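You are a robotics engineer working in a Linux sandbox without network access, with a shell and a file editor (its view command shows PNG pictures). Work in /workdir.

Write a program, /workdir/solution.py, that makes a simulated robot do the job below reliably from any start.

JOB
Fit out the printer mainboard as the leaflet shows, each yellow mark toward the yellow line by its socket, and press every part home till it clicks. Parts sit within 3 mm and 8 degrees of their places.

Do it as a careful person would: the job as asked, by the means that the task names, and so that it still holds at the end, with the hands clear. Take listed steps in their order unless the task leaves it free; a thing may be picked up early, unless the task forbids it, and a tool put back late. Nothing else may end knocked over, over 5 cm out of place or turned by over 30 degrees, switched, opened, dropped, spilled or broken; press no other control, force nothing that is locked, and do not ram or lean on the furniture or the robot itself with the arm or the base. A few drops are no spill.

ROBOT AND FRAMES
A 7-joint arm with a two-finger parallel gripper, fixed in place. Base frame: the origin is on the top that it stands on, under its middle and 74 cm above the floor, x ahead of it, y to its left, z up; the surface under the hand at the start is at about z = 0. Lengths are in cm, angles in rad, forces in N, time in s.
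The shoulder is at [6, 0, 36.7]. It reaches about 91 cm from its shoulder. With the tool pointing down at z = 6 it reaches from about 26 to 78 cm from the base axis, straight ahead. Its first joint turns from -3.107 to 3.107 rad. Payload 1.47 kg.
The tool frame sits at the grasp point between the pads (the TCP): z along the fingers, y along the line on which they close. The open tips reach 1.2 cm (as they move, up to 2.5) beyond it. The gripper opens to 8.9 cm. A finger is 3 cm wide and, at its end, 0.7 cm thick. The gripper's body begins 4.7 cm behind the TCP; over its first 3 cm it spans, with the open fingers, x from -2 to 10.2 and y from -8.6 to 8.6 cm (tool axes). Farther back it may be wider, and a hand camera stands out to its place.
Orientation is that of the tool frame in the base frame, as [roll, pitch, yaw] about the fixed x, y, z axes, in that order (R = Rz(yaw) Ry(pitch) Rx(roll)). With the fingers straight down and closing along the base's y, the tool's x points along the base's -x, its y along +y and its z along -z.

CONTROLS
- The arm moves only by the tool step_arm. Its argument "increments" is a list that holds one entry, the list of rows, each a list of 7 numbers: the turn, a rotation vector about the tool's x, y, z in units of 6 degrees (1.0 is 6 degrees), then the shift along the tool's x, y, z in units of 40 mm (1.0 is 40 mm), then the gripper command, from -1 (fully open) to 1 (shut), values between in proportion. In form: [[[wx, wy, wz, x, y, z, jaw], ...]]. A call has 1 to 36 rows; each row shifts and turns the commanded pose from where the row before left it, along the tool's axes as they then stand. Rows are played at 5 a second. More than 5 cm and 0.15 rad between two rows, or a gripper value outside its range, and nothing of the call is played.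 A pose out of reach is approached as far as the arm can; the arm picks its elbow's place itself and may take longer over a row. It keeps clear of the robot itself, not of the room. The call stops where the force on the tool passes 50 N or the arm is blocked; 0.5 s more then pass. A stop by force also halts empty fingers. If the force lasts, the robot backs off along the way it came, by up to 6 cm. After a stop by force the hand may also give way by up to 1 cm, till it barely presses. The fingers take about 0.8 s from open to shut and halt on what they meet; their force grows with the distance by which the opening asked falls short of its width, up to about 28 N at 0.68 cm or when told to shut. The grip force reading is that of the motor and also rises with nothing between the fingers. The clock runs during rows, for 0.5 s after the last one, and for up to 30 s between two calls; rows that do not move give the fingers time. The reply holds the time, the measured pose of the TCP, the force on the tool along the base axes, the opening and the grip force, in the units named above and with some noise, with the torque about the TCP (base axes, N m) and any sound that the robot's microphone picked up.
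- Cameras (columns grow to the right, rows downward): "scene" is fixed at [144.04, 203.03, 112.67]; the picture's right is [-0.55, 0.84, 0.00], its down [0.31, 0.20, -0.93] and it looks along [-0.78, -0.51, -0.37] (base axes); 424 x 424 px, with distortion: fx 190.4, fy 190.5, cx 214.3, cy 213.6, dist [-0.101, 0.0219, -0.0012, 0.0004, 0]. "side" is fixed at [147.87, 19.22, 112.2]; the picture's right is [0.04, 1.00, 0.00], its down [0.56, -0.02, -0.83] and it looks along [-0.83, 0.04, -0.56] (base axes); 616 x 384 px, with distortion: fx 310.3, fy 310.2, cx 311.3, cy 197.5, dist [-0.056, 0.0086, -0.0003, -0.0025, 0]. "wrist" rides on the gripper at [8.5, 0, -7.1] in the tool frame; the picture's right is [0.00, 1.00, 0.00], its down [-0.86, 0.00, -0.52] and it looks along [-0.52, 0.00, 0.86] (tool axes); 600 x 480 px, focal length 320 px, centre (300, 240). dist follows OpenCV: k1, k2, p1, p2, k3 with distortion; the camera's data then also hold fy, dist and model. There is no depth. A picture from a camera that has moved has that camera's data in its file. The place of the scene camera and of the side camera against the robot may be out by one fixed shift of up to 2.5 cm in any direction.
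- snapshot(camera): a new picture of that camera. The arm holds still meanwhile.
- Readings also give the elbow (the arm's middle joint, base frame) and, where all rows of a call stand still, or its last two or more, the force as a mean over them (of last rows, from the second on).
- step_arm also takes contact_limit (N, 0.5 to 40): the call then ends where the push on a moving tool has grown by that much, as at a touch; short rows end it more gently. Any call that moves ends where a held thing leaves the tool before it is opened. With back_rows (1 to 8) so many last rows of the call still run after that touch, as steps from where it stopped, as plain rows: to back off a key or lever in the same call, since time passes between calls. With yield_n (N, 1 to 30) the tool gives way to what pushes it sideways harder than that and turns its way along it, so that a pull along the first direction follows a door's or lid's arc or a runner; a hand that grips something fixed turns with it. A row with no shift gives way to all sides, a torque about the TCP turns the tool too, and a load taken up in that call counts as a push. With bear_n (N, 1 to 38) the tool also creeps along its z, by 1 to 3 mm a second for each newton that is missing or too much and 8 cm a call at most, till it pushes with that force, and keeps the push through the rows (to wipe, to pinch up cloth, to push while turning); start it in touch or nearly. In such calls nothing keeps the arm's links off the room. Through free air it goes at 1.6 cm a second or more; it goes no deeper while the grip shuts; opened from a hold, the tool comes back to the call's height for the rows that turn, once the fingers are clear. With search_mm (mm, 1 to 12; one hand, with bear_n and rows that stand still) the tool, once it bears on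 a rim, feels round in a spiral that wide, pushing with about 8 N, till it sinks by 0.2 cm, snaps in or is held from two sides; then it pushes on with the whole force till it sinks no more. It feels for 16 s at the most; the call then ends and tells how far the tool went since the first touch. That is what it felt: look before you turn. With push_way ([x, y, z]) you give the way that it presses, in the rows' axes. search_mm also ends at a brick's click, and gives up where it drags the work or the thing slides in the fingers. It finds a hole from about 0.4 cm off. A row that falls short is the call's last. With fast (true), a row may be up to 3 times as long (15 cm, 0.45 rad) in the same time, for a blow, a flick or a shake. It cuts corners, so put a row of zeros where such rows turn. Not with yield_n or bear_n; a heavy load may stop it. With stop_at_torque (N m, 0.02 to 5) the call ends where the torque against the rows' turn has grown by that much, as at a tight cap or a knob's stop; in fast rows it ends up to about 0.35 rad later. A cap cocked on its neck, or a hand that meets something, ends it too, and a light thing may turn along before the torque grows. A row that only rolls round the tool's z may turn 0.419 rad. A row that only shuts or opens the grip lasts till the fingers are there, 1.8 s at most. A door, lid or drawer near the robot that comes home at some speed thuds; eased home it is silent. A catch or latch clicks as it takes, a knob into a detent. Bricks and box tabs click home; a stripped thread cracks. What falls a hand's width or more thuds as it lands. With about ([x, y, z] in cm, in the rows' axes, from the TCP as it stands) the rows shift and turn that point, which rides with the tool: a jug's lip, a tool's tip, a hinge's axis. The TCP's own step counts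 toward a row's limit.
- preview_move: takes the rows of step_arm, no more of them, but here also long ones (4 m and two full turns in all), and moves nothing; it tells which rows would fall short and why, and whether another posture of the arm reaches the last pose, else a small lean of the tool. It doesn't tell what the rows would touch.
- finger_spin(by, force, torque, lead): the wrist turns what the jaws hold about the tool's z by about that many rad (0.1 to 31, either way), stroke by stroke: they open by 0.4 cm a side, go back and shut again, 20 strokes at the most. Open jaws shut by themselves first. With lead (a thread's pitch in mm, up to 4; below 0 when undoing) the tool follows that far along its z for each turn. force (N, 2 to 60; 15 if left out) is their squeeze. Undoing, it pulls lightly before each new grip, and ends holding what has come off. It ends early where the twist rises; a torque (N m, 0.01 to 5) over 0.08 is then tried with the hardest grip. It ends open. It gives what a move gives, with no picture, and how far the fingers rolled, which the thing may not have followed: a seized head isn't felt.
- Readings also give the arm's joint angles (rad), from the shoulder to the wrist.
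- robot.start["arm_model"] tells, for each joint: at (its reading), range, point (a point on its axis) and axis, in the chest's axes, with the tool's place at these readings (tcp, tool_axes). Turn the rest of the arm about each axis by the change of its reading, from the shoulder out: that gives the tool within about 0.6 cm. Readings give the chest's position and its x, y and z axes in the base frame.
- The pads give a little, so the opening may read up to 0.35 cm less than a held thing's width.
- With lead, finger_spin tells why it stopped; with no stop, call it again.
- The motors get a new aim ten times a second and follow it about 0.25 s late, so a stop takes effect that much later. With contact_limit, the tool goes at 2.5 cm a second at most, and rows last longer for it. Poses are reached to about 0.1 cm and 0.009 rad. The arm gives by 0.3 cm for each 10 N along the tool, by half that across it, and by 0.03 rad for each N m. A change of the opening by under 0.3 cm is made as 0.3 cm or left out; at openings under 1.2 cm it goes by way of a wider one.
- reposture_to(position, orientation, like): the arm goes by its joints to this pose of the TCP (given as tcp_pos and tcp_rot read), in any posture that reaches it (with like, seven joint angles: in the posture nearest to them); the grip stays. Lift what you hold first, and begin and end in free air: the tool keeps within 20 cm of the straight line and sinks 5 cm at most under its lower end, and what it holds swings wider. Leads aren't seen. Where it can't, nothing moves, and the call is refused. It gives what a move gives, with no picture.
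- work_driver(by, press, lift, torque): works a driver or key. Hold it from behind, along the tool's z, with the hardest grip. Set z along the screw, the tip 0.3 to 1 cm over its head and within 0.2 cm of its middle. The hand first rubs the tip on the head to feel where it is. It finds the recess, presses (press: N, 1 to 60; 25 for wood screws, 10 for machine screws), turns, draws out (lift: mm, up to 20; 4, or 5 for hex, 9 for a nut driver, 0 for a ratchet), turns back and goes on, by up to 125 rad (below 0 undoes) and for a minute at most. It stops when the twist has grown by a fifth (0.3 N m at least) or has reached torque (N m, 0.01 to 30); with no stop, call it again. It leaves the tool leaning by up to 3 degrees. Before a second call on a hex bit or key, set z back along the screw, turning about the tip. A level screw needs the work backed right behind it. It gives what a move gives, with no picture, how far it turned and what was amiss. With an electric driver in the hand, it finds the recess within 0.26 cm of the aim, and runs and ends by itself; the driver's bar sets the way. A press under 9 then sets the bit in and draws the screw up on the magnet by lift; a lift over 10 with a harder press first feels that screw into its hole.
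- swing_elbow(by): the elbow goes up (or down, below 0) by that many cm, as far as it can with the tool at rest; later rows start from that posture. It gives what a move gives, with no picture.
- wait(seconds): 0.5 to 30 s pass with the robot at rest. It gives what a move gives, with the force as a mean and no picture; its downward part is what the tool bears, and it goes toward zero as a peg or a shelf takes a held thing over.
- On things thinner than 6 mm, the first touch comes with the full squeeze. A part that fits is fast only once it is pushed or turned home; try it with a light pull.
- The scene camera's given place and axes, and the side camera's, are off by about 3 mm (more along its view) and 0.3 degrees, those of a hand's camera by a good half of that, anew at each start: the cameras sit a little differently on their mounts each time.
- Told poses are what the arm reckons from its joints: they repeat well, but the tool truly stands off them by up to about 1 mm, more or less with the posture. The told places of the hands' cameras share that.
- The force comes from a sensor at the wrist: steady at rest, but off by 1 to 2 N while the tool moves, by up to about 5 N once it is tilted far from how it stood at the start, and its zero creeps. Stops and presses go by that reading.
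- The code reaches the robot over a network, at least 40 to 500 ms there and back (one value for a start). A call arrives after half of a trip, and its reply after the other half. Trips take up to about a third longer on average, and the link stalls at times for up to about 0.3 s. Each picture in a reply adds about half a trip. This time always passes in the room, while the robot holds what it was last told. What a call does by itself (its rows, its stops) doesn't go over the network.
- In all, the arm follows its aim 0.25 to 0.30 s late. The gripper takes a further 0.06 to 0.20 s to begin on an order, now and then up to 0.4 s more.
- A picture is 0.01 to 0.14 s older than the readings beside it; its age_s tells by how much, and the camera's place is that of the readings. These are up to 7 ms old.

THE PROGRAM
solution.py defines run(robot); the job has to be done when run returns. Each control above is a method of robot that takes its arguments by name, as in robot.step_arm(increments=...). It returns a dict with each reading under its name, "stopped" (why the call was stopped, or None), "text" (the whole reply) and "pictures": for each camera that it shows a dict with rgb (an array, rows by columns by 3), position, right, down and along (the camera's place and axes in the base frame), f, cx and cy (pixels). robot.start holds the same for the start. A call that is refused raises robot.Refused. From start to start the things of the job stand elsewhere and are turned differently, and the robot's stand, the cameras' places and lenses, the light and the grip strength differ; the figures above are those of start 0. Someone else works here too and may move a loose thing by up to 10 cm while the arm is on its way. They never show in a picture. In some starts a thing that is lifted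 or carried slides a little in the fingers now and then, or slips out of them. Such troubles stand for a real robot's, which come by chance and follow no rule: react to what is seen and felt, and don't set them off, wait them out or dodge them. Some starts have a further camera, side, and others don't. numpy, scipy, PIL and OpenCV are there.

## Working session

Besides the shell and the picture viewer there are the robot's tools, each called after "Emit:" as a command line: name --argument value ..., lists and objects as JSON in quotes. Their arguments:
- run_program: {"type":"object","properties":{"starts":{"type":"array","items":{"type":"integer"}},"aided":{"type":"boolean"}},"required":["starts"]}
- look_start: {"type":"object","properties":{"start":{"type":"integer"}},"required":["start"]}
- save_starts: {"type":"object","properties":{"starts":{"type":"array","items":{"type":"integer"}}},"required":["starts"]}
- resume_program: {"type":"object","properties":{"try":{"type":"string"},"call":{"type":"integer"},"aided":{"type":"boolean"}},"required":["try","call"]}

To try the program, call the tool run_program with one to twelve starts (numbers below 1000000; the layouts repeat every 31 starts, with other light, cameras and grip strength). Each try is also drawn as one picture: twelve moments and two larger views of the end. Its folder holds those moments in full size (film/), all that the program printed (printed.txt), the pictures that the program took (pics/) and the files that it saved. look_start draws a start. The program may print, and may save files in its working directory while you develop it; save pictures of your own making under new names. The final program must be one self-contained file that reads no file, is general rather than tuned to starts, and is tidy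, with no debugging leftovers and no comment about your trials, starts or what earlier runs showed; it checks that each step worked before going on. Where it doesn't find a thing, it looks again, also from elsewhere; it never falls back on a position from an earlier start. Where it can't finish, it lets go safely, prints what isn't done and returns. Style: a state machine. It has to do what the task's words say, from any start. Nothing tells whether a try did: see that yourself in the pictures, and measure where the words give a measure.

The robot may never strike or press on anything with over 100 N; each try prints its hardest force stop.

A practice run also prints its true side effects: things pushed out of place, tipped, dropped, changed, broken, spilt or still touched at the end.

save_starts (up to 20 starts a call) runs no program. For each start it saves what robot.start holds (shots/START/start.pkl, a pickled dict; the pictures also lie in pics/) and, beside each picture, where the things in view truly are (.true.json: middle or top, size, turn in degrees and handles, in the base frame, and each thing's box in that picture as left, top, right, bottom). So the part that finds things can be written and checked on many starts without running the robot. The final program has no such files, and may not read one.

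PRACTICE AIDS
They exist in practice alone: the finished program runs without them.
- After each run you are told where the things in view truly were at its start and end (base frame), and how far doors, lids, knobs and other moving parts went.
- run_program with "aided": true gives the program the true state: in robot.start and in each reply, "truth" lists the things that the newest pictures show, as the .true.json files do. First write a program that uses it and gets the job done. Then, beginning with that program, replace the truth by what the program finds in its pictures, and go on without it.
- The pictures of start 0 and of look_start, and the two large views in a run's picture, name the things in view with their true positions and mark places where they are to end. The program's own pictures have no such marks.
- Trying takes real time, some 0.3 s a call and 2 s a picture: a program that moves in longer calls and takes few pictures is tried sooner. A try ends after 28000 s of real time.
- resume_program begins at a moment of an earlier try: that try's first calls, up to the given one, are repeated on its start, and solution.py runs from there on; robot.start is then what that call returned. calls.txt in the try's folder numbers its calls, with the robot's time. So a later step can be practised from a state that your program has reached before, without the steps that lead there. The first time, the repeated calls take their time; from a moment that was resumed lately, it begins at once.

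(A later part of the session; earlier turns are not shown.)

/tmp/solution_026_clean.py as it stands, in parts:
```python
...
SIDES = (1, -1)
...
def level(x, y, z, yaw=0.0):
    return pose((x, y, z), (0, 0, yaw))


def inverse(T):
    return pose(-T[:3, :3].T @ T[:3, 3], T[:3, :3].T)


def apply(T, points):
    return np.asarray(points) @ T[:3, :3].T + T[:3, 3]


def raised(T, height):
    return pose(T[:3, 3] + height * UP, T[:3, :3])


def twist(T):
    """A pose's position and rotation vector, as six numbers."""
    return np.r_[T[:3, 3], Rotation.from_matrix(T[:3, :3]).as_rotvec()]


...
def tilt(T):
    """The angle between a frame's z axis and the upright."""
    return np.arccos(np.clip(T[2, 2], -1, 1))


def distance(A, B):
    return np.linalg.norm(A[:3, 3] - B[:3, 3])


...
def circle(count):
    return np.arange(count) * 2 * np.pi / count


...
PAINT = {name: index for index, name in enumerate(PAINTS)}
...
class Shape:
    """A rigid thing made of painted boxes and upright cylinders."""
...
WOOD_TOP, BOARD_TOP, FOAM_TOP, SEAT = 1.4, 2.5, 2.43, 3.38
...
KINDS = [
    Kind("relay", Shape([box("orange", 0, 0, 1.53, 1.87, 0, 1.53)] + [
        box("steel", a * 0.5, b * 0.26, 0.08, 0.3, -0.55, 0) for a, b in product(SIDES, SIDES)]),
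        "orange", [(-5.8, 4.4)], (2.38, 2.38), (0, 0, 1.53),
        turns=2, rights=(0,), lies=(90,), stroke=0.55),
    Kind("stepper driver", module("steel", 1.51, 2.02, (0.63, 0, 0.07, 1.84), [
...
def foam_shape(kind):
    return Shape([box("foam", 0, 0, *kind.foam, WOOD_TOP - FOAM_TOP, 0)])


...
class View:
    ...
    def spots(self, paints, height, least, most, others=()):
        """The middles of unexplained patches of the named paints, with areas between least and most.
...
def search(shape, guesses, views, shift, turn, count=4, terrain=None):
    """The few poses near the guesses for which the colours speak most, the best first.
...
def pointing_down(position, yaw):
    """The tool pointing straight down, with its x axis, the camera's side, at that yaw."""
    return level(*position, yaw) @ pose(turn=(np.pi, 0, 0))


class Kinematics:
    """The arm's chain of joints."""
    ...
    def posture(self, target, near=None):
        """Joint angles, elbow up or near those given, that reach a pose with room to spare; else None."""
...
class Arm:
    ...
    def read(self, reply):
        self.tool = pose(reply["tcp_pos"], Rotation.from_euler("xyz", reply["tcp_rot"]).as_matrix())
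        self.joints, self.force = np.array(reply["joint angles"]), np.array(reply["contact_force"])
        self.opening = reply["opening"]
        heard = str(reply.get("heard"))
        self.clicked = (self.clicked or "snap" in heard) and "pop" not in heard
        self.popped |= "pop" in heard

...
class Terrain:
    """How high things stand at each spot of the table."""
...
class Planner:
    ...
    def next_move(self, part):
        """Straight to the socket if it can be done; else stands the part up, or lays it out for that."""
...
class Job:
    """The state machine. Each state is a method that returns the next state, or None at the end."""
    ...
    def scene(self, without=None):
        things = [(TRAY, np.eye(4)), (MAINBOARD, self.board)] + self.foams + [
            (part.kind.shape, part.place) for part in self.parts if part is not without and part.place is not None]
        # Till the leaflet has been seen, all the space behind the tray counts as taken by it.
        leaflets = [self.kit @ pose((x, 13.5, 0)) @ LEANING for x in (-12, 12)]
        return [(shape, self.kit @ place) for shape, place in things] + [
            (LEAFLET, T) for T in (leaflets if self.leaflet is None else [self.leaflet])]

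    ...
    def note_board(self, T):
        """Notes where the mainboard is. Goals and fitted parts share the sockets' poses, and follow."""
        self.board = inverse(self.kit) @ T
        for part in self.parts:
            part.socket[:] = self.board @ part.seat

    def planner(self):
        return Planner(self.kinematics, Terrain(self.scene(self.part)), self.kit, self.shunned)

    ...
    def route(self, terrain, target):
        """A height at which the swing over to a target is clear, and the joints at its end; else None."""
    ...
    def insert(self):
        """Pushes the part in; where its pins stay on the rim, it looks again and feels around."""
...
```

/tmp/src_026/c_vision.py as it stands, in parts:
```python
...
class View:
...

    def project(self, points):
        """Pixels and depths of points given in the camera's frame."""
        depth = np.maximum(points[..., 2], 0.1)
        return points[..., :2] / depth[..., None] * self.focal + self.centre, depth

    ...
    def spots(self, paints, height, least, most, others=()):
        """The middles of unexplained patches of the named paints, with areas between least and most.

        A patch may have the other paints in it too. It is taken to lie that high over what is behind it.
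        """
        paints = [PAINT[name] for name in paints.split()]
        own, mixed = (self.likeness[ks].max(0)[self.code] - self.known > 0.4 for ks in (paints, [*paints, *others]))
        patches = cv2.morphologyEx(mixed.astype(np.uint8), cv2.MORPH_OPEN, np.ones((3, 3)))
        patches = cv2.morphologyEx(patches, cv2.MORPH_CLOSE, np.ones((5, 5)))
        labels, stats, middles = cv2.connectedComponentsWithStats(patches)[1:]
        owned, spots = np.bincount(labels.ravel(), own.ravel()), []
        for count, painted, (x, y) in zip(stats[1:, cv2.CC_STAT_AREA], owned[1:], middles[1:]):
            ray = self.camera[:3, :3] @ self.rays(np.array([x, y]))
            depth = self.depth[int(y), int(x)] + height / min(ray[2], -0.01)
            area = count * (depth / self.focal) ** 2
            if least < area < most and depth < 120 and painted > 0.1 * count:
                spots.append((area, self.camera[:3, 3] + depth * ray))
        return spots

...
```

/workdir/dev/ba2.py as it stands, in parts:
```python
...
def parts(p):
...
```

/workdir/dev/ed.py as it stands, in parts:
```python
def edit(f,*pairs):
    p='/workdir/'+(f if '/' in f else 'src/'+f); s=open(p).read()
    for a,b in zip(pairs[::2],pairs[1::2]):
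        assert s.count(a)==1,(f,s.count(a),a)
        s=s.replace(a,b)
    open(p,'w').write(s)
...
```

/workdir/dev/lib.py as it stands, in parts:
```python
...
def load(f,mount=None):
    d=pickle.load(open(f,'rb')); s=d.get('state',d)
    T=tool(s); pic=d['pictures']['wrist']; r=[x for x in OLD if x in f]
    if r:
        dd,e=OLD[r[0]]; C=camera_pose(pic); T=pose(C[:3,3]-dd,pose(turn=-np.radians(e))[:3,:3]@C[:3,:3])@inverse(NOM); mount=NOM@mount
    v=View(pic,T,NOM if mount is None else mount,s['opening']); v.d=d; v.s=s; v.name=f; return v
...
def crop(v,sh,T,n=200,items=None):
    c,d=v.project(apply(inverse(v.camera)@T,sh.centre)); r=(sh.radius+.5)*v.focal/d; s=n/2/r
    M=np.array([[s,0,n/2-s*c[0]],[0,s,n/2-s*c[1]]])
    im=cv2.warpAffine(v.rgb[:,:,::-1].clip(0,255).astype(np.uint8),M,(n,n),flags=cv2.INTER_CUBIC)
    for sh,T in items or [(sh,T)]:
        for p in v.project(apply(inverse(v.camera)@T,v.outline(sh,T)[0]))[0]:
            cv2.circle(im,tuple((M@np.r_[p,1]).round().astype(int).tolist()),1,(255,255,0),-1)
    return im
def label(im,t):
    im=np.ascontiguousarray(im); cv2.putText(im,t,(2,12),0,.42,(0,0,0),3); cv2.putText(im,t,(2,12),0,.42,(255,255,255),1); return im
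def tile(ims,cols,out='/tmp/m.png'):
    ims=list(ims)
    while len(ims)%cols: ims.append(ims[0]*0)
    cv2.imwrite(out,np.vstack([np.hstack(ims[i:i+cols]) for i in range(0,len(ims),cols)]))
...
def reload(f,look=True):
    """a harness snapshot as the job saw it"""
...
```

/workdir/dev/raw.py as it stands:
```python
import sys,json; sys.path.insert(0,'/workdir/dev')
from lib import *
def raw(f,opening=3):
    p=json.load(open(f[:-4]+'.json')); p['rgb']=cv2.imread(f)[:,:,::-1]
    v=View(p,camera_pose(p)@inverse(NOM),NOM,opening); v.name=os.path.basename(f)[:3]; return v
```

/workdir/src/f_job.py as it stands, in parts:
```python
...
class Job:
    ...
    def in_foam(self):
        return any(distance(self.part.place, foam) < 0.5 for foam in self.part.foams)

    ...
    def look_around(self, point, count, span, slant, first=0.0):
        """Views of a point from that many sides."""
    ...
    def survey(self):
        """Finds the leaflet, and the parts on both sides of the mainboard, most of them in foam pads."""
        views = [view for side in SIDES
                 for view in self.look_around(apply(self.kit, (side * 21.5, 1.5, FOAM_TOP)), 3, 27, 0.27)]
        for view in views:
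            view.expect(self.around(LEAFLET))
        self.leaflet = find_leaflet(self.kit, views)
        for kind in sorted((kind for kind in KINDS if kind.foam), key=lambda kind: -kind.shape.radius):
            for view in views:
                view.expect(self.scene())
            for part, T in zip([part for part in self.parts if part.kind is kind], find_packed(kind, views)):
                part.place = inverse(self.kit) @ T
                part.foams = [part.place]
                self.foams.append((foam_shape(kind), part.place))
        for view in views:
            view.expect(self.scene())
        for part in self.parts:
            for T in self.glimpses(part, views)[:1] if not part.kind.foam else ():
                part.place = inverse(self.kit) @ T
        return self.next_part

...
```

```bash
cd /workdir && grep -A5 "^> lift" runs/027_start12906/log.txt | grep -v "^--" | sed 's/ j .*//; s/step t[0-9]* //' | tr '\n' ' ' | sed 's/> lift/\n>lift/g; s/  */ /g; s/> carry[^#]*/|/g' | cut -c1-300; echo; echo; python3 - <<'E'
import glob,re,numpy as np
# strongest pull in lift per run and part
for r in sorted(glob.glob('runs/02[1237]_*')):
    L=open(r+'/log.txt').read().split('\n> '); out=[]
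    for a,b in zip(L,L[1:]):
        if b.startswith('lift'):
            F=lambda s:[float(x) for x in re.findall(r'F \[[^,]*,[^,]*, ([-\d.]+)\]',s)]
            f=np.array(F(b))-F(a)[0]
            if len(f) and f.min()<-1.5: out.append(re.search(r'\((\d+)',b)[1]+':'+','.join('%.0f'%x for x in f))
    if out: print(r[5:],' '.join(out))
E
```

```text
>lift (0, 'relay') cpu50 #43 [-21.86 8.65 5.98] F [0.0, 0.3, -0.1] o 1.55 #44 [-21.88 8.59 9.43] F [0.5, 0.6, -0.2] o 1.55 |#45 [-5.81 4.55 9.40] F [0.2, 0.4, -0.2] o 1.55 > align (0, 'relay') cpu50 
>lift (1, 'stepper driver') cpu59 #89 [21.80 8.80 6.35] F [-0.5, 0.5, -0.1] o 1.25 #90 [21.73 8.80 9.67] F [-0.1, 0.4, 0.0] o 1.25 |#91 [-2.64 4.81 9.84] F [-0.3, 0.7, -0.3] o 1.25 > align (1, 'stepper driver') cpu59 
>lift (2, 'stepper driver') cpu68 #133 [16.06 8.81 6.41] F [-0.6, 0.6, 0.0] o 1.25 #134 [16.02 8.83 9.71] F [-0.2, 1.0, 0.2] o 1.25 |#135 [0.35 4.87 9.67] F [-0.7, 1.0, -0.2] o 1.25 > align (2, 'stepper driver') cpu68 
>lift (3, 'stepper driver') cpu76 #175 [27.63 9.56 6.01] F [-3.3, -2.8, -2.0] o 1.25 #176 wait t314 [27.63 9.56 6.02] F [-3.5, -2.9, -1.9] o 1.25 #177 [27.61 9.33 5.99] F [-5.9, 5.2, 3.3] o 1.25 #178 [27.62 9.34 5.97] F [-0.6, 0.9, 0.4] o 2.24 > locate (3, 'stepper driver') cpu76 
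>lift (3, 'stepper driver') cpu83 #203 [28.14 9.43 5.94] F [-4.0, -0.8, -0.9] o 1.25 #204 [28.68 9.73 10.03] F [-0.3, 0.9, 0.0] o 1.25 |#205 [2.95 4.92 9.78] F [-0.7, 1.2, -0.3] o 1.25 > align (3, 'stepper driver') cpu83 
>lift (4, 'stepper driver') cpu93 #256 [28.02 3.20 6.40] F [-0.4, 0.7, 0.1] o 1.27 #257 [27.93 3.17 9.64] F [-1.1, 1.7, -0.4] o 1.27 |#258 [5.45 4.83 9.70] F [-0.2, 1.0, -0.3] o 1.27 > align (4, 'stepper driver') cpu93 
>lift (5, 'stepper driver') cpu102 #305 [22.13 1.47 6.38] F [-0.6, 1.1, -0.1] o 1.25 #306 [22.10 1.49 9.68] F [-0.6, 0.8, -0.4] o 1.25 |#307 [8.74 4.92 9.76] F [-1.0, 1.2, 0.4] o 1.25 > align (5, 'stepper driver') cpu102 
>lift (6, 'radio module') cpu104 #333 [15.62 1.46 6.12] F [-0.5, 0.8, -0.6] o 1.04 #334 [15.63 1.45 9.64] F [-0.6, 1.0, -0.2] o 1.04 |#335 [6.99 -0.06 9.72] F [-0.4, 1.0, -0.2] o 1.04 > align (6, 'radio module') cpu104 
>lift (7, 'processor module') cpu105 #361 [-16.13 5.62 6.18] F [-0.4, 0.7, -0.4] o 1.2 #362 [-16.12 5.65 9.60] F [-0.4, 1.0, -0.4] o 1.2 |#363 [0.26 -0.10 9.64] F [-0.1, 0.7, -0.6] o 1.2 > align (7, 'processor module') cpu105 
>lift (8, 'blue fuse') cpu106 #386 [-21.86 1.60 5.97] F [-0.5, 0.7, -0.2] o 0.56 #387 [-21.88 1.61 9.39] F [-0.7, 0.6, -0.5] o 0.56 |#388 [-5.92 -4.54 9.36] F [-0.8, 0.8, -0.1] o 0.56 > align (8, 'blue fuse') cpu107 
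>lift (9, 'red fuse') cpu107 #413 [-21.87 -5.40 5.90] F [-0.5, 0.8, -0.3] o 0.56 #414 [-21.92 -5.34 9.28] F [-0.6, 0.4, -0.5] o 0.56 |#415 [-5.80 0.10 9.39] F [-0.5, 0.7, -0.3] o 0.56 > align (9, 'red fuse') cpu108 
>lift (10, 'menu wheel') cpu113 #457 [14.70 -13.17 3.42] F [-0.4, 0.7, 0.0] o 1.76 #458 [14.69 -13.19 8.80] F [-0.6, 1.0, 0.0] o 1.76 |#459 [7.74 -4.30 8.72] F [-0.3, 1.2, -0.3] o 1.76 > align (10, 'menu wheel') cpu113 
>lift (11, 'screen module') cpu115 #486 [18.88 -5.19 6.10] F [-0.4, 0.9, 0.1] o 2.2 #487 [18.81 -5.15 9.55] F [-0.4, 1.0, -0.3] o 2.2 |#488 [0.64 -4.35 9.61] F [-0.2, 0.8, -0.2] o 2.2 > align (11, 'screen module') cpu115 
>lift (12, 'terminal plug') cpu116 #513 [-27.61 8.64 5.88] F [-0.6, 1.1, -0.7] o 1.25 #514 [-27.66 8.63 9.33] F [-0.2, 1.3, -0.1] o 1.25 |#515 [-9.41 4.39 9.32] F [0.1, 1.1, -0.5] o 1.25 > align (12, 'terminal plug') cpu116 
>lift (13, 'terminal plug') cpu116 #538 [-27.65 -5.47 5.93] F [-0.3, 0.8, -0.3] o 1.25 #539 [-27.67 -5.48 9.30] F [-0.3, 1.2, -0.1] o 1.25 |#540 [-9.51 0.14 9.28] F [-1.0, 0.7, -0.1] o 1.25 > align (13, 'terminal plug') cpu116 
>lift (14, 'terminal plug') cpu117 #560 [-27.66 1.65 5.89] F [-0.4, 0.6, -0.4] o 1.27 #561 [-27.64 1.63 9.22] F [-0.6, 0.6, 0.0] o 1.27 |#562 [-9.49 -4.40 9.21] F [-0.6, 1.0, 0.2] o 1.27 > align (14, 'terminal plug') cpu117 


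022_start161 5:-2,-2,-2,-2
022_start169 9:-7,-6,-0,0 9:-7,-7,-7,-0 9:-7,-6,-6,0 9:-6,-6,-6,0
027_start12906 3:-2,-2,3,0
```

```bash
cd /workdir && cat > /tmp/v.py <<'E'
import sys; sys.path.insert(0,'/workdir/dev')
from lib import *
R='runs/027_start12906/'
d=pickle.load(open(glob.glob(R+'s012_*')[0],'rb'))
for i,P in enumerate(d['places']): print(i,twist(P)[[0,1,2,5]],end='; ')
print(); print('kit',twist(d['kit']))
ims=[]
for n in (6,7,8,14):
    v=reload(glob.glob(R+f's{n:03}_*')[0])
    for i in range(1,7):
        k=KINDS[1 if i<6 else 2]; T=d['kit']@d['places'][i]
        ims.append(label(crop(v,foam_shape(k),T,220,[(Shape(k.shape.blocks+foam_shape(k).blocks),T)]),f's{n} p{i}'))
tile(ims,6)
E
OMP_NUM_THREADS=1 python3 /tmp/v.py; sed -n '/^> survey/,/^> next/p' runs/027_start12906/log.txt | grep "kit d"
```

```text
0 [-21.871   8.452   2.45    0.003]; 1 [21.776  8.047  2.437 -0.004]; 2 [15.97   8.064  2.439 -0.004]; 3 [27.566  8.033  2.433  1.563]; 4 [27.544  1.036  2.441 -0.003]; 5 [21.744  1.054  2.44  -1.568]; 6 [15.935  1.076  2.438 -0.011]; 7 [-16.062   5.445   2.456   1.57 ]; 8 [-21.876   1.463   2.443   1.562]; 9 [-21.869  -5.541   2.445  -0.008]; 10 [ 16.615 -11.285   0.039  -0.359]; 11 [18.912 -5.941  2.441 -0.001]; 12 [-27.649   8.517   2.451  -0.001]; 13 [-27.658  -5.576   2.449  -0.   ]; 14 [-27.666   1.471   2.445   1.555]; 
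kit [ 43.937 -30.76   -0.009  -0.     -0.      0.008]
   kit d [-0.06 -0.19 -0.07] b [-0.05 -0.24 0.01 -0.12]
   kit d [-0.02 -0.02 0.00] b [-0.09 0.03 0.01 -0.05]
   kit d [-0.01 0.02 0.00] b [0.10 0.03 -0.01 0.06]
   kit d [0.07 0.38 0.07] b [-0.05 0.33 -0.03 0.07]
   kit d [-0.02 -0.02 0.06] b [-0.00 -0.08 0.01 -0.06]
   kit d [0.06 0.00 -0.02] b [0.07 0.06 0.01 0.15]
```

View /tmp/m.png

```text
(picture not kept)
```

```bash
cd /workdir && diff -r src /tmp/src_026 && python3 - <<'E'
import sys
sys.path.insert(0,'/workdir/dev'); from ed import *
edit('f_job.py','''        views = [view for side in SIDES
                 for view in self.look_around(apply(self.kit, (side * 21.5, 1.5, FOAM_TOP)), 3, 27, 0.27)]
''','''        sides = [(self.look_around(apply(self.kit, (side * 21.5, 1.5, FOAM_TOP)), 3, 27, 0.27), self.kit)
                 for side in SIDES]
        # The arm's told pose errs with its posture, so the views are made to agree on where the tray is.
        views = [view.move(self.kit @ inverse(kit)) for taken, kit in sides for view in taken]
''','''distance(self.part.place, foam) < 0.5 for''','''distance(self.part.place, foam) < 1 for''')
edit('c_vision.py','''    def project(self, points):
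''','''    def move(self, T):
        """Corrects the place from which the picture was taken."""
        self.tool, self.camera = T @ self.tool, T @ self.camera
        self.hand = self.hand[0], self.tool
        return self

    def project(self, points):
''')
E
cat dev/survtest.py; python3 dev/seg.py runs/027_start555555 10 | cut -c1-420 | head -22; echo; python3 dev/seg.py runs/027_start33333 10 | cut -c1-700 | tail -12
```

```text
import sys; sys.path.insert(0,'/workdir/dev')
from lib import *
import multiprocessing as mp
class R: pass
def one(r):
    fs=sorted(glob.glob(r+'/s*survey.pkl')); vs=[reload(f,False) for f in fs]; d=vs[-1].d
    rb=R(); rb.start=pickle.load(open('/workdir/shots/0/start.pkl','rb')); J=Job(rb); J.kit=d['kit']; J.note_board(d['kit']@d['board']); it=iter([vs,[]]); J.look_around=lambda *a:next(it)
    t0=time.process_time(); J.survey(); p=J.parts[10]
    t=[t for v in vs for t in v.d['truth'] or [] if 'wheel' in t['name']]
    return f"{r[5:]} {time.process_time()-t0:.0f}s miss {[i for i,q in enumerate(J.parts) if q.place is None]} {p.place is not None and apply(p.place,p.kind.shape.centre).round(1)} {t and apply(inverse(J.kit),t[0]['centre']).round(1)}"
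with mp.Pool(2) as P: print(*P.map(one,sys.argv[1:],1),sep='\n')

>locate #295s32 |kit d [-.11 -.02 -.04] b [0 0 0 0] |loose n1 e1.00 c0.91 g2.8 [20.55 -12.80 .60] z [-.06 .05 1.00] x [.20 .98 -.03] #299s33 |kit d [0 0 0] b [-.12 .01 .03 .03] #304s34 |kit d [-.05 .01 .02] b [0 0 0 0] #309s35 |kit d [.05 -.02 .09] b [.13 -.03 -.01 .08] |loose n3 e1.00 c0.94 g8.3 [20.47 -12.81 .74] z [0 0 1.00] x [-.12 .99 0]
>judge
>approach |plan socket [7.83 -4.42 3.20] close [ 0 -1  0] tip [0 0 .24] lean 0 0 w 1.80 [1.00 1.00] fall 0 cost 1.04 |!! Blocked('no clear way')
>after_block
>locate #314s36 |kit d [.01 -.02 -.08] b [0 0 0 0] |loose n1 e1.00 c0.87 g2.5 [20.55 -12.82 .61] z [0 0 1.00] x [.08 1.00 0] #318s37 |kit d [-.02 -.01 .08] b [-.01 -.02 0 .02] #323s38 |kit d [-.01 0 -.08] b [0 0 0 0] #328s39 |kit d [0 0 0] b [-.17 .07 .01 .01] |loose n3 e1.00 c0.94 g8.4 [20.51 -12.76 .75] z [0 0 1.00] x [.37 .93 0]
>judge
>approach |plan socket [7.68 -4.33 3.21] close [ 0 -1  0] tip [0 0 .24] lean 0 0 w 1.80 [1.00 1.00] fall 0 cost 1.14 |!! Blocked('no clear way')
>after_block
>locate #333s40 |kit d [.06 .01 -.04] b [0 0 0 0] |loose n1 e1.00 c0.88 g2.5 [20.56 -12.83 .60] z [0 0 1.00] x [.18 .98 0] #337s41 |kit d [-.04 -.01 .14] b [.18 -.05 -.02 .01] #342s42 |kit d [-.04 .02 -.13] b [0 0 0 0] #347s43 |kit d [0 0 0] b [-.13 .07 .02 .03] |loose n3 e1.00 c0.96 g8.4 [20.53 -12.75 .74] z [0 0 1.00] x [.04 -1.00 0]
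>judge
>approach |plan socket [7.75 -4.33 3.21] close [ 0 -1  0] tip [-.04 0 .44] lean -8 -7 w 1.80 [1.00 1.00] fall 0 cost 1.21 #352s44 |kit d [0 .01 .02] b [0 0 0 0] |sight e1.00 c0.90 g2.6 d [.01 -.02 0 0 0 0] at [20.54 -12.77 -.02 0 0 0]
>grip #353[20.34 -12.62 5.47][.0 -.2 -.2]o2.76 #354[20.30 -12.55 3.28][.2 .2 -.1]o2.76 #355[20.31 -12.56 3.02][.1 .4 .0]o2.76 #356[20.31 -12.56 3.02][.2 .3 -.2]o1.8
>lift
>carry
>align #361s45 |kit d [.19 -.06 .21] b [.06 -.05 -.01 -.13] |sight e1.00 c0.73 g1.6 d [0 0 -.03 0 0 0] at [7.49 -4.32 6.13 0 0 0] |held .02 e1.0
>insert #362[7.83 -4.35 7.97][.0 -.2 -.3] #363[7.83 -4.36 7.46][.3 -.1 -.1] #364[7.89 -4.38 7.21][.3 .2 -.2] #365[7.92 -4.36 7.07][-.8 1.0 3.0] #366[7.97 -4.42 6.80][-.3 -.5 -.1] #367[7.93 -4.39 6.61][-.9 .2 -.4] #368[7.96 -4.38 6.38][-1.2 .0 -.2] #369[7.97 -4.37 6.35][-1.4 .2 3.0] #370[7.98 -4.38 6.34][-1.8 .3 7.2] #371[7.97 -4.38 6.28][-1.3 .4 10.7] #372[8.01 -4.39 6.19][-1.0 1.8 14.4]{'heard': 'snap'} |push -.06 c
>let_go #373[8.03 -4.39 6.19][1.0 .6 .0] #374[8.02 -4.39 6.19][.2 .1 .0] #375[8.07 -4.43 13.06][.1 -.3 -.5]
>check
>next_part

>let_go #363[-16.76 -3.31 4.33][-.1 .7 .4] #364[-16.76 -3.32 4.32][-.1 .7 .5] #365[-16.77 -3.32 13.00][.0 .6 .6]
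>locate #368s40 |kit d [-.03 -.17 -.08] b [.08 -.08 0 .05] |loose n1 e0.59 c0.18 g0.0 [-11.09 .21 3.64] z [.95 -.17 .27] x [.23 -.25 -.94] |loose n1 e0.05 c0.13 g-.7 [-11.02 4.53 3.10] z [-.20 .98 0] x [-.98 -.20 0] |loose n1 e0.25 c0.40 g0.0 [7.75 4.85 4.50] z [-.89 .05 .46] x [-.46 .01 -.89] #371s41 |kit d [.13 .06 .05] b [.01 .08 -.01 -.15] #374s42 |kit d [-.14 .06 .06] b [-.16 -.03 0 .16] |loose n1 e0.96 c0.72 g1.3 [-16.35 -2.38 2.34] z [.02 .17 .98] x [.45 .88 -.16] |loose n1 e0.67 c0.78 g0.2 [-13.79 13.56 1.88] z [.90 .44 0] x [-.44 .90 0] |loose n1 e0.83 c0.90 g0.3 [-14.01 13.54 1.90] z [-.86 -.40 -.33] x [-.39 .07 .92] |loose n1 e0 c0.33 g-1.5 [-21.16 13.11 2.05] z [.82 -.58 0] x [0 
>judge
>approach |plan socket [7.76 -4.33 3.22] close [ 0 -1  0] tip [0 0 .24] lean 0 -0 w 1.80 [1.00 1.00] fall 0 cost 1.04 #393s46 |kit d [-.02 -.02 -.09] b [.01 0 -.01 .06] |sight e1.00 c0.53 g1.1 d [.03 0 0 0 0 0] at [-16.32 -2.31 1.41 0 0 0]
>grip #394[-16.35 -2.29 6.75][-.6 -.1 .8]o2.8 #395[-16.28 -2.28 4.43][-.6 .2 .8]o2.8 #396[-16.33 -2.26 4.25][-.5 .4 .8]o2.8 #397[-16.32 -2.25 4.24][-.7 .4 .7]o1.76
>lift
>carry
>align #402s47 |kit d [.03 .23 .23] b [-.06 .17 .03 .06] |sight e0.78 c0.56 g1.2 d [0 0 -.03 0 0 0] at [7.72 -4.48 5.25 0 0 .01] |held -.73 e0.8 SLID
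>insert #403[7.67 -4.30 8.40][-.2 .5 .8] #404[7.75 -4.33 7.91][-.5 .3 .6] #405[7.75 -4.33 7.65][-.4 .5 .5] #406[7.69 -4.37 7.51][-.4 1.3 3.0] #407[7.69 -4.37 7.50][.0 2.2 6.7] #408[7.74 -4.42 7.11][2.2 -.5 1.5] #409[7.72 -4.38 6.87][.9 1.8 .6] #410[7.72 -4.37 6.82][-1.2 1.3 5.4] #411[7.71 -4.37 6.82][-1.0 1.3 10.0] #412[7.70 -4.36 6.81][-1.1 1.1 15.4] #413[7.71 -4.36 6.80][-1.1 .7 21.1] #414[7.73 -4.40 6.69][-.3 .3 23.7]{'heard': 'snap'} |push -.11 click True F [-.30 .30 23.70] off [.01 .03 .11]
>let_go #415[7.73 -4.40 6.69][-.3 .7 1.1] #416[7.75 -4.40 6.67][-.7 .3 .3] #417[7.80 -4.38 12.95][-.9 .1 .4]
>check
>next_part
```

```bash
cd /workdir && diff -r src /tmp/src_026 | grep -c '^[<>]'; cat > /tmp/v.py <<'E'
import sys; sys.path.insert(0,'/workdir/dev')
from raw import *
class R: pass
rb=R(); rb.start=pickle.load(open('/workdir/shots/0/start.pkl','rb')); K=Kinematics(rb.start)
d=pickle.load(open(glob.glob('runs/027_start555555/s035_*')[0],'rb')); p=apply(d['kit'],(20.5,-12.8,0)); print(p)
for z in (3,7,11,12,13,15): print(z,[K.posture(pointing_down((*p[:2],z),y)) is not None for y in circle(4)])
ims=[]
for n in (40,41,42):
    v=reload(glob.glob(f'runs/027_start33333/s{n:03}_*')[0]); k=v.kind; T=v.kit@level(-16.32,-2.31,1.41)
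    ims.append(label(crop(v,k.shape,T,300,[(k.shape,raised(T,50))]),f's{n}'))
    others=set(k.shape.paint)-{PAINT['mixed'],PAINT['hole']}
    print(n,[(round(a,1),apply(inverse(v.kit),q).round(1).tolist()) for a,q in v.spots(k.paints,.7,.01,400,others)][:12], 4*k.shape.radius**2)
    c=v.project(apply(inverse(v.camera)@T,k.shape.centre))[0].astype(int); w=np.s_[c[1]-14:c[1]+14,c[0]-14:c[0]+14]
    print(' own',((v.likeness[PAINT['black']][v.code]-v.known)[w]>.4).sum(),'steel',((v.likeness[PAINT['steel']][v.code]-v.known)[w]>.4).sum())
for r,n in (('026_start33333',467),('026_start33333',481),('026_start90125',543)):
    ims.append(label(cv2.resize(cv2.imread(f'runs/{r}/pics/{n}_wrist.png')[200:400,200:400],(300,300),interpolation=cv2.INTER_CUBIC),f'{r} {n}'))
tile(ims,3)
E
OMP_NUM_THREADS=1 python3 /tmp/v.py
```

```text
14
[ 20.625 -16.271  -0.004]
3 [True, True, True, True]
7 [False, False, False, False]
11 [False, False, False, False]
12 [False, False, False, False]
13 [False, False, False, False]
15 [True, True, True, True]
40 [(np.float64(0.4), [-11.1, 4.5, 2.4]), (np.float64(0.3), [-11.1, 2.3, 2.4]), (np.float64(0.6), [-11.1, -0.1, 2.4]), (np.float64(0.1), [-11.1, -5.2, 2.4]), (np.float64(0.2), [-0.8, 4.8, 4.5]), (np.float64(0.7), [7.9, 4.8, 5.4]), (np.float64(164.9), [39.9, -24.7, 0.8])] 8.820900000000002
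 own 19 steel 219
41 [(np.float64(0.1), [5.7, 0.1, 4.7]), (np.float64(18.0), [-35.1, 46.8, 0.8])] 8.820900000000002
 own 27 steel 214
42 [(np.float64(1.1), [-15.0, 12.7, 0.7]), (np.float64(0.1), [-17.0, 12.7, 0.7]), (np.float64(0.6), [-18.5, 12.7, 0.7]), (np.float64(0.6), [-21.3, 12.7, 0.7]), (np.float64(0.3), [-23.3, 12.7, 0.7]), (np.float64(0.1), [-6.0, -3.0, 4.6]), (np.float64(2.2), [-16.4, -2.6, 2.1]), (np.float64(4.7), [-6.4, -49.5, 0.8]), (np.float64(0.3), [-85.0, -12.5, 0.7]), (np.float64(0.3), [-83.4, -15.3, 0.7])] 8.820900000000002
 own 30 steel 201
```

View /tmp/m.png

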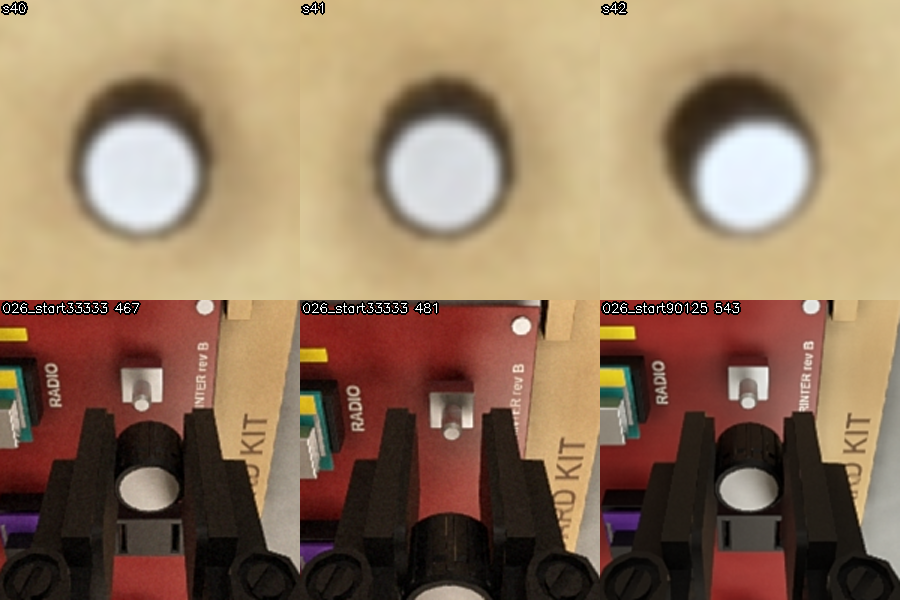

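Emit:
save_starts --starts '[555555]'

```text
shots/555555: start.pkl, pics/000_scene.true.json, pics/000_wrist.true.json, pics/000_side.true.json
```

```bash
cd /workdir && python3 - <<'E'
import sys
sys.path.insert(0,'/workdir/dev'); from ed import *
edit('c_vision.py','painted > 0.1 * count','painted > 0.04 * count')
E
cat > /tmp/v.py <<'E'
import sys; sys.path.insert(0,'/workdir/dev')
from lib import *
class R: pass
rb=R(); rb.start=pickle.load(open('/workdir/shots/555555/start.pkl','rb')); J=Job(rb); K=J.kinematics
d=pickle.load(open(glob.glob('runs/027_start555555/s035_*')[0],'rb')); e=pickle.load(open(glob.glob('runs/027_start555555/s036_*')[0],'rb'))
J.arm.read(d['state']); J.kit=e['kit']; J.leaflet=e['leaflet']; J.note_board(e['kit']@e['board'])
for p,P,F in zip(J.parts,e['places'],e['foams']):
    p.place,p.foams=P,F
    if F: J.foams.append((foam_shape(p.kind),F[0]))
J.part=J.parts[10]; print(K.limits.round(2).tolist())
for it in range(5):
    m=J.planner().next_move(J.part); g=J.kit@J.part.place@m.spin@m.grasp; T=raised(g,13-g[2,3])
    print(it,'cost %.2f tilt %.2f'%(m.cost,tilt(g)),'route',J.route(Terrain(J.scene()),T) is not None, [None if (q:=K.posture(raised(g,z-g[2,3]))) is None else q[[3,6]].round(2).tolist() for z in (g[2,3],5,7,9,11,13,15,18)], J.arm.joints.round(1))
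    J.shunned.append(g)
E
OMP_NUM_THREADS=1 python3 /tmp/v.py
```

```text
[[-3.05, 3.05], [-0.7, 2.06], [-3.05, 3.05], [-0.05, 3.16], [-3.05, 3.05], [-1.66, 3.11], [-3.05, 3.05]]
0 cost 1.04 tilt 3.14 route False [[3.04, 0.73], [3.07, 0.73], None, None, None, None, None, None] [-0.8 -0.1 -0.1  3.  -0.   0.5 -2.1]
1 cost 1.14 tilt 3.14 route False [[3.04, -2.41], [3.07, -2.41], None, None, None, None, None, None] [-0.8 -0.1 -0.1  3.  -0.   0.5 -2.1]
2 cost 1.21 tilt 3.01 route True [[2.95, -0.01], [2.97, -0.01], [2.99, -0.03], [3.0, -0.04], [3.01, -0.04], [3.01, -0.04], [3.0, -0.04], [2.97, -0.05]] [-0.8 -0.1 -0.1  3.  -0.   0.5 -2.1]
3 cost 1.22 tilt 3.01 route True [[2.95, 0.02], [2.97, 0.03], [2.99, 0.09], [3.01, 0.12], [3.01, 0.14], [3.01, 0.15], [3.0, 0.15], [2.97, 0.16]] [-0.8 -0.1 -0.1  3.  -0.   0.5 -2.1]
4 cost 1.22 tilt 3.01 route True [[2.94, -0.02], [2.97, -0.04], [2.99, -0.15], [3.01, -0.19], [3.01, -0.22], [3.01, -0.23], [3.0, -0.24], [2.97, -0.25]] [-0.8 -0.1 -0.1  3.  -0.   0.5 -2.1]
```

```bash
cd /workdir && md5sum solution.py && wc -l src/*.py solution.py && grep -n "def strain" -A45 src/e_plan.py && cat /tmp/v.py
```

```text
adfb1fcce4e3248b2724c04260e117bd  solution.py
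    84 src/a_head.py
   273 src/b_model.py
   382 src/c_vision.py
   172 src/d_arm.py
   246 src/e_plan.py
   565 src/f_job.py
  1714 solution.py
  3436 total
128:    def strain(self, tool):
129-        """How awkward a tool pose, and the way down to it, is for the arm; inf if out of reach."""
130-        key = (*tool[:3, 3].round(0), *tool[:3, :3].round(2).flat)
131-        if key not in self.strains:
132-            self.strains[key] = np.inf
133-            low = self.kinematics.posture(tool)
134-            high = None if low is None else self.kinematics.posture(raised(tool, 8))
135-            if (high is not None and np.abs(high - low).max() < 1
136-                    and self.terrain.clearance(self.kinematics.underside(low), berth=2) > 1):
137-                self.strains[key] = 0.02 * low[6] ** 2 + 0.05 * low[4] ** 2 + 0.3 * low[2] ** 2
138-        return self.strains[key] + sum(1.0 for other in self.shunned if distance(tool, other) < 2
139-                                       and np.abs(tool[:3, :3] - other[:3, :3]).max() < 0.1)
140-
141-    def room(self, frame, positions, openings):
142-        """The hand's clearance for several holds of a part; frame has the tool's axes."""
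143-        fingers = apply(frame, positions[:, None] + both_fingers(FINGER, openings))
144-        bulk = np.concatenate([positions[:, None] + both_fingers(KNUCKLE, openings), positions[:, None] + HAND], 1)
145-        return np.minimum(self.terrain.clearance(fingers), self.terrain.clearance(apply(frame, bulk), True) - 0.6)
146-
147-    def rate(self, kind, place, attitude, least):
148-        """For each hold of a part at a place: its cost, the fingers' gap and the hand's clearance."""
149-        key = kind, place.tobytes(), attitude, least
150-        if key not in self.ratings:
151-            frame = self.kit @ place @ pose(turn=ATTITUDES[attitude])
152-            positions, widths, _ = holds(kind, attitude)
153-            self.ratings[key] = None
154-            narrow = self.room(frame, positions, widths + 0.7)
155-            if (narrow > least).any():
156-                # The fingers are also tried shut too far, so that they pinch nothing else.
157-                shut, wide = (self.room(frame, positions, widths + gap) for gap in (-0.4, 1.6))
158-                room = np.minimum(shut, narrow)
159-                strain = self.strain(frame @ pose(positions[narrow > least].mean(0)))
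160-                costs = np.where(room > least, strain + 0.3 * (wide <= least) + (0.2 - room).clip(0), np.inf)
161-                if np.isfinite(costs).any():
162-                    self.ratings[key] = costs, np.where(wide > least, 1.0, 0.6), room
163-        return self.ratings[key]
164-
165-    def plan(self, kind, place, goals):
166-        """The cheapest move of a part from its place on the kit to one of the goals, or None."""
167-        options, best = [], None
168-        for spin, goal in product([level(0, 0, 0, yaw) for yaw in circle(kind.turns)], goals):
169-            rises = np.array([T[2, :3] @ ATTITUDES for T in (place @ spin, goal.place)])
170-            leans = np.arccos(-rises[..., 2].clip(-1, 1))
171-            costs = goal.cost + (leans ** 2 + 0.3 * leans + rises[..., 1] ** 2).sum(0)
172-            suits = ((leans < 1.35) & (rises[..., 0] > -0.8) & (np.abs(rises[..., 1]) < 0.7)).all(0)
173-            suits &= (leans[1] < 0.42) | (goal.what != "socket")
import sys; sys.path.insert(0,'/workdir/dev')
from lib import *
class R: pass
rb=R(); rb.start=pickle.load(open('/workdir/shots/555555/start.pkl','rb')); J=Job(rb); K=J.kinematics
d=pickle.load(open(glob.glob('runs/027_start555555/s035_*')[0],'rb')); e=pickle.load(open(glob.glob('runs/027_start555555/s036_*')[0],'rb'))
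J.arm.read(d['state']); J.kit=e['kit']; J.leaflet=e['leaflet']; J.note_board(e['kit']@e['board'])
for p,P,F in zip(J.parts,e['places'],e['foams']):
    p.place,p.foams=P,F
    if F: J.foams.append((foam_shape(p.kind),F[0]))
J.part=J.parts[10]; print(K.limits.round(2).tolist())
for it in range(5):
    m=J.planner().next_move(J.part); g=J.kit@J.part.place@m.spin@m.grasp; T=raised(g,13-g[2,3])
    print(it,'cost %.2f tilt %.2f'%(m.cost,tilt(g)),'route',J.route(Terrain(J.scene()),T) is not None, [None if (q:=K.posture(raised(g,z-g[2,3]))) is None else q[[3,6]].round(2).tolist() for z in (g[2,3],5,7,9,11,13,15,18)], J.arm.joints.round(1))
    J.shunned.append(g)
```

```bash
cd /workdir && diff -r /tmp/src_026 src
```

```text
diff -r /tmp/src_026/c_vision.py src/c_vision.py
47a48,53
>     def move(self, T):
>         """Corrects the place from which the picture was taken."""
>         self.tool, self.camera = T @ self.tool, T @ self.camera
>         self.hand = self.hand[0], self.tool
>         return self
> 
120c126
<             if least < area < most and depth < 120 and painted > 0.1 * count:
---
>             if least < area < most and depth < 120 and painted > 0.04 * count:
diff -r /tmp/src_026/f_job.py src/f_job.py
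91c91
<         return any(distance(self.part.place, foam) < 0.5 for foam in self.part.foams)
---
>         return any(distance(self.part.place, foam) < 1 for foam in self.part.foams)
306,307c306,309
<         views = [view for side in SIDES
<                  for view in self.look_around(apply(self.kit, (side * 21.5, 1.5, FOAM_TOP)), 3, 27, 0.27)]
---
>         sides = [(self.look_around(apply(self.kit, (side * 21.5, 1.5, FOAM_TOP)), 3, 27, 0.27), self.kit)
>                  for side in SIDES]
>         # The arm's told pose errs with its posture, so the views are made to agree on where the tray is.
>         views = [view.move(self.kit @ inverse(kit)) for taken, kit in sides for view in taken]
```

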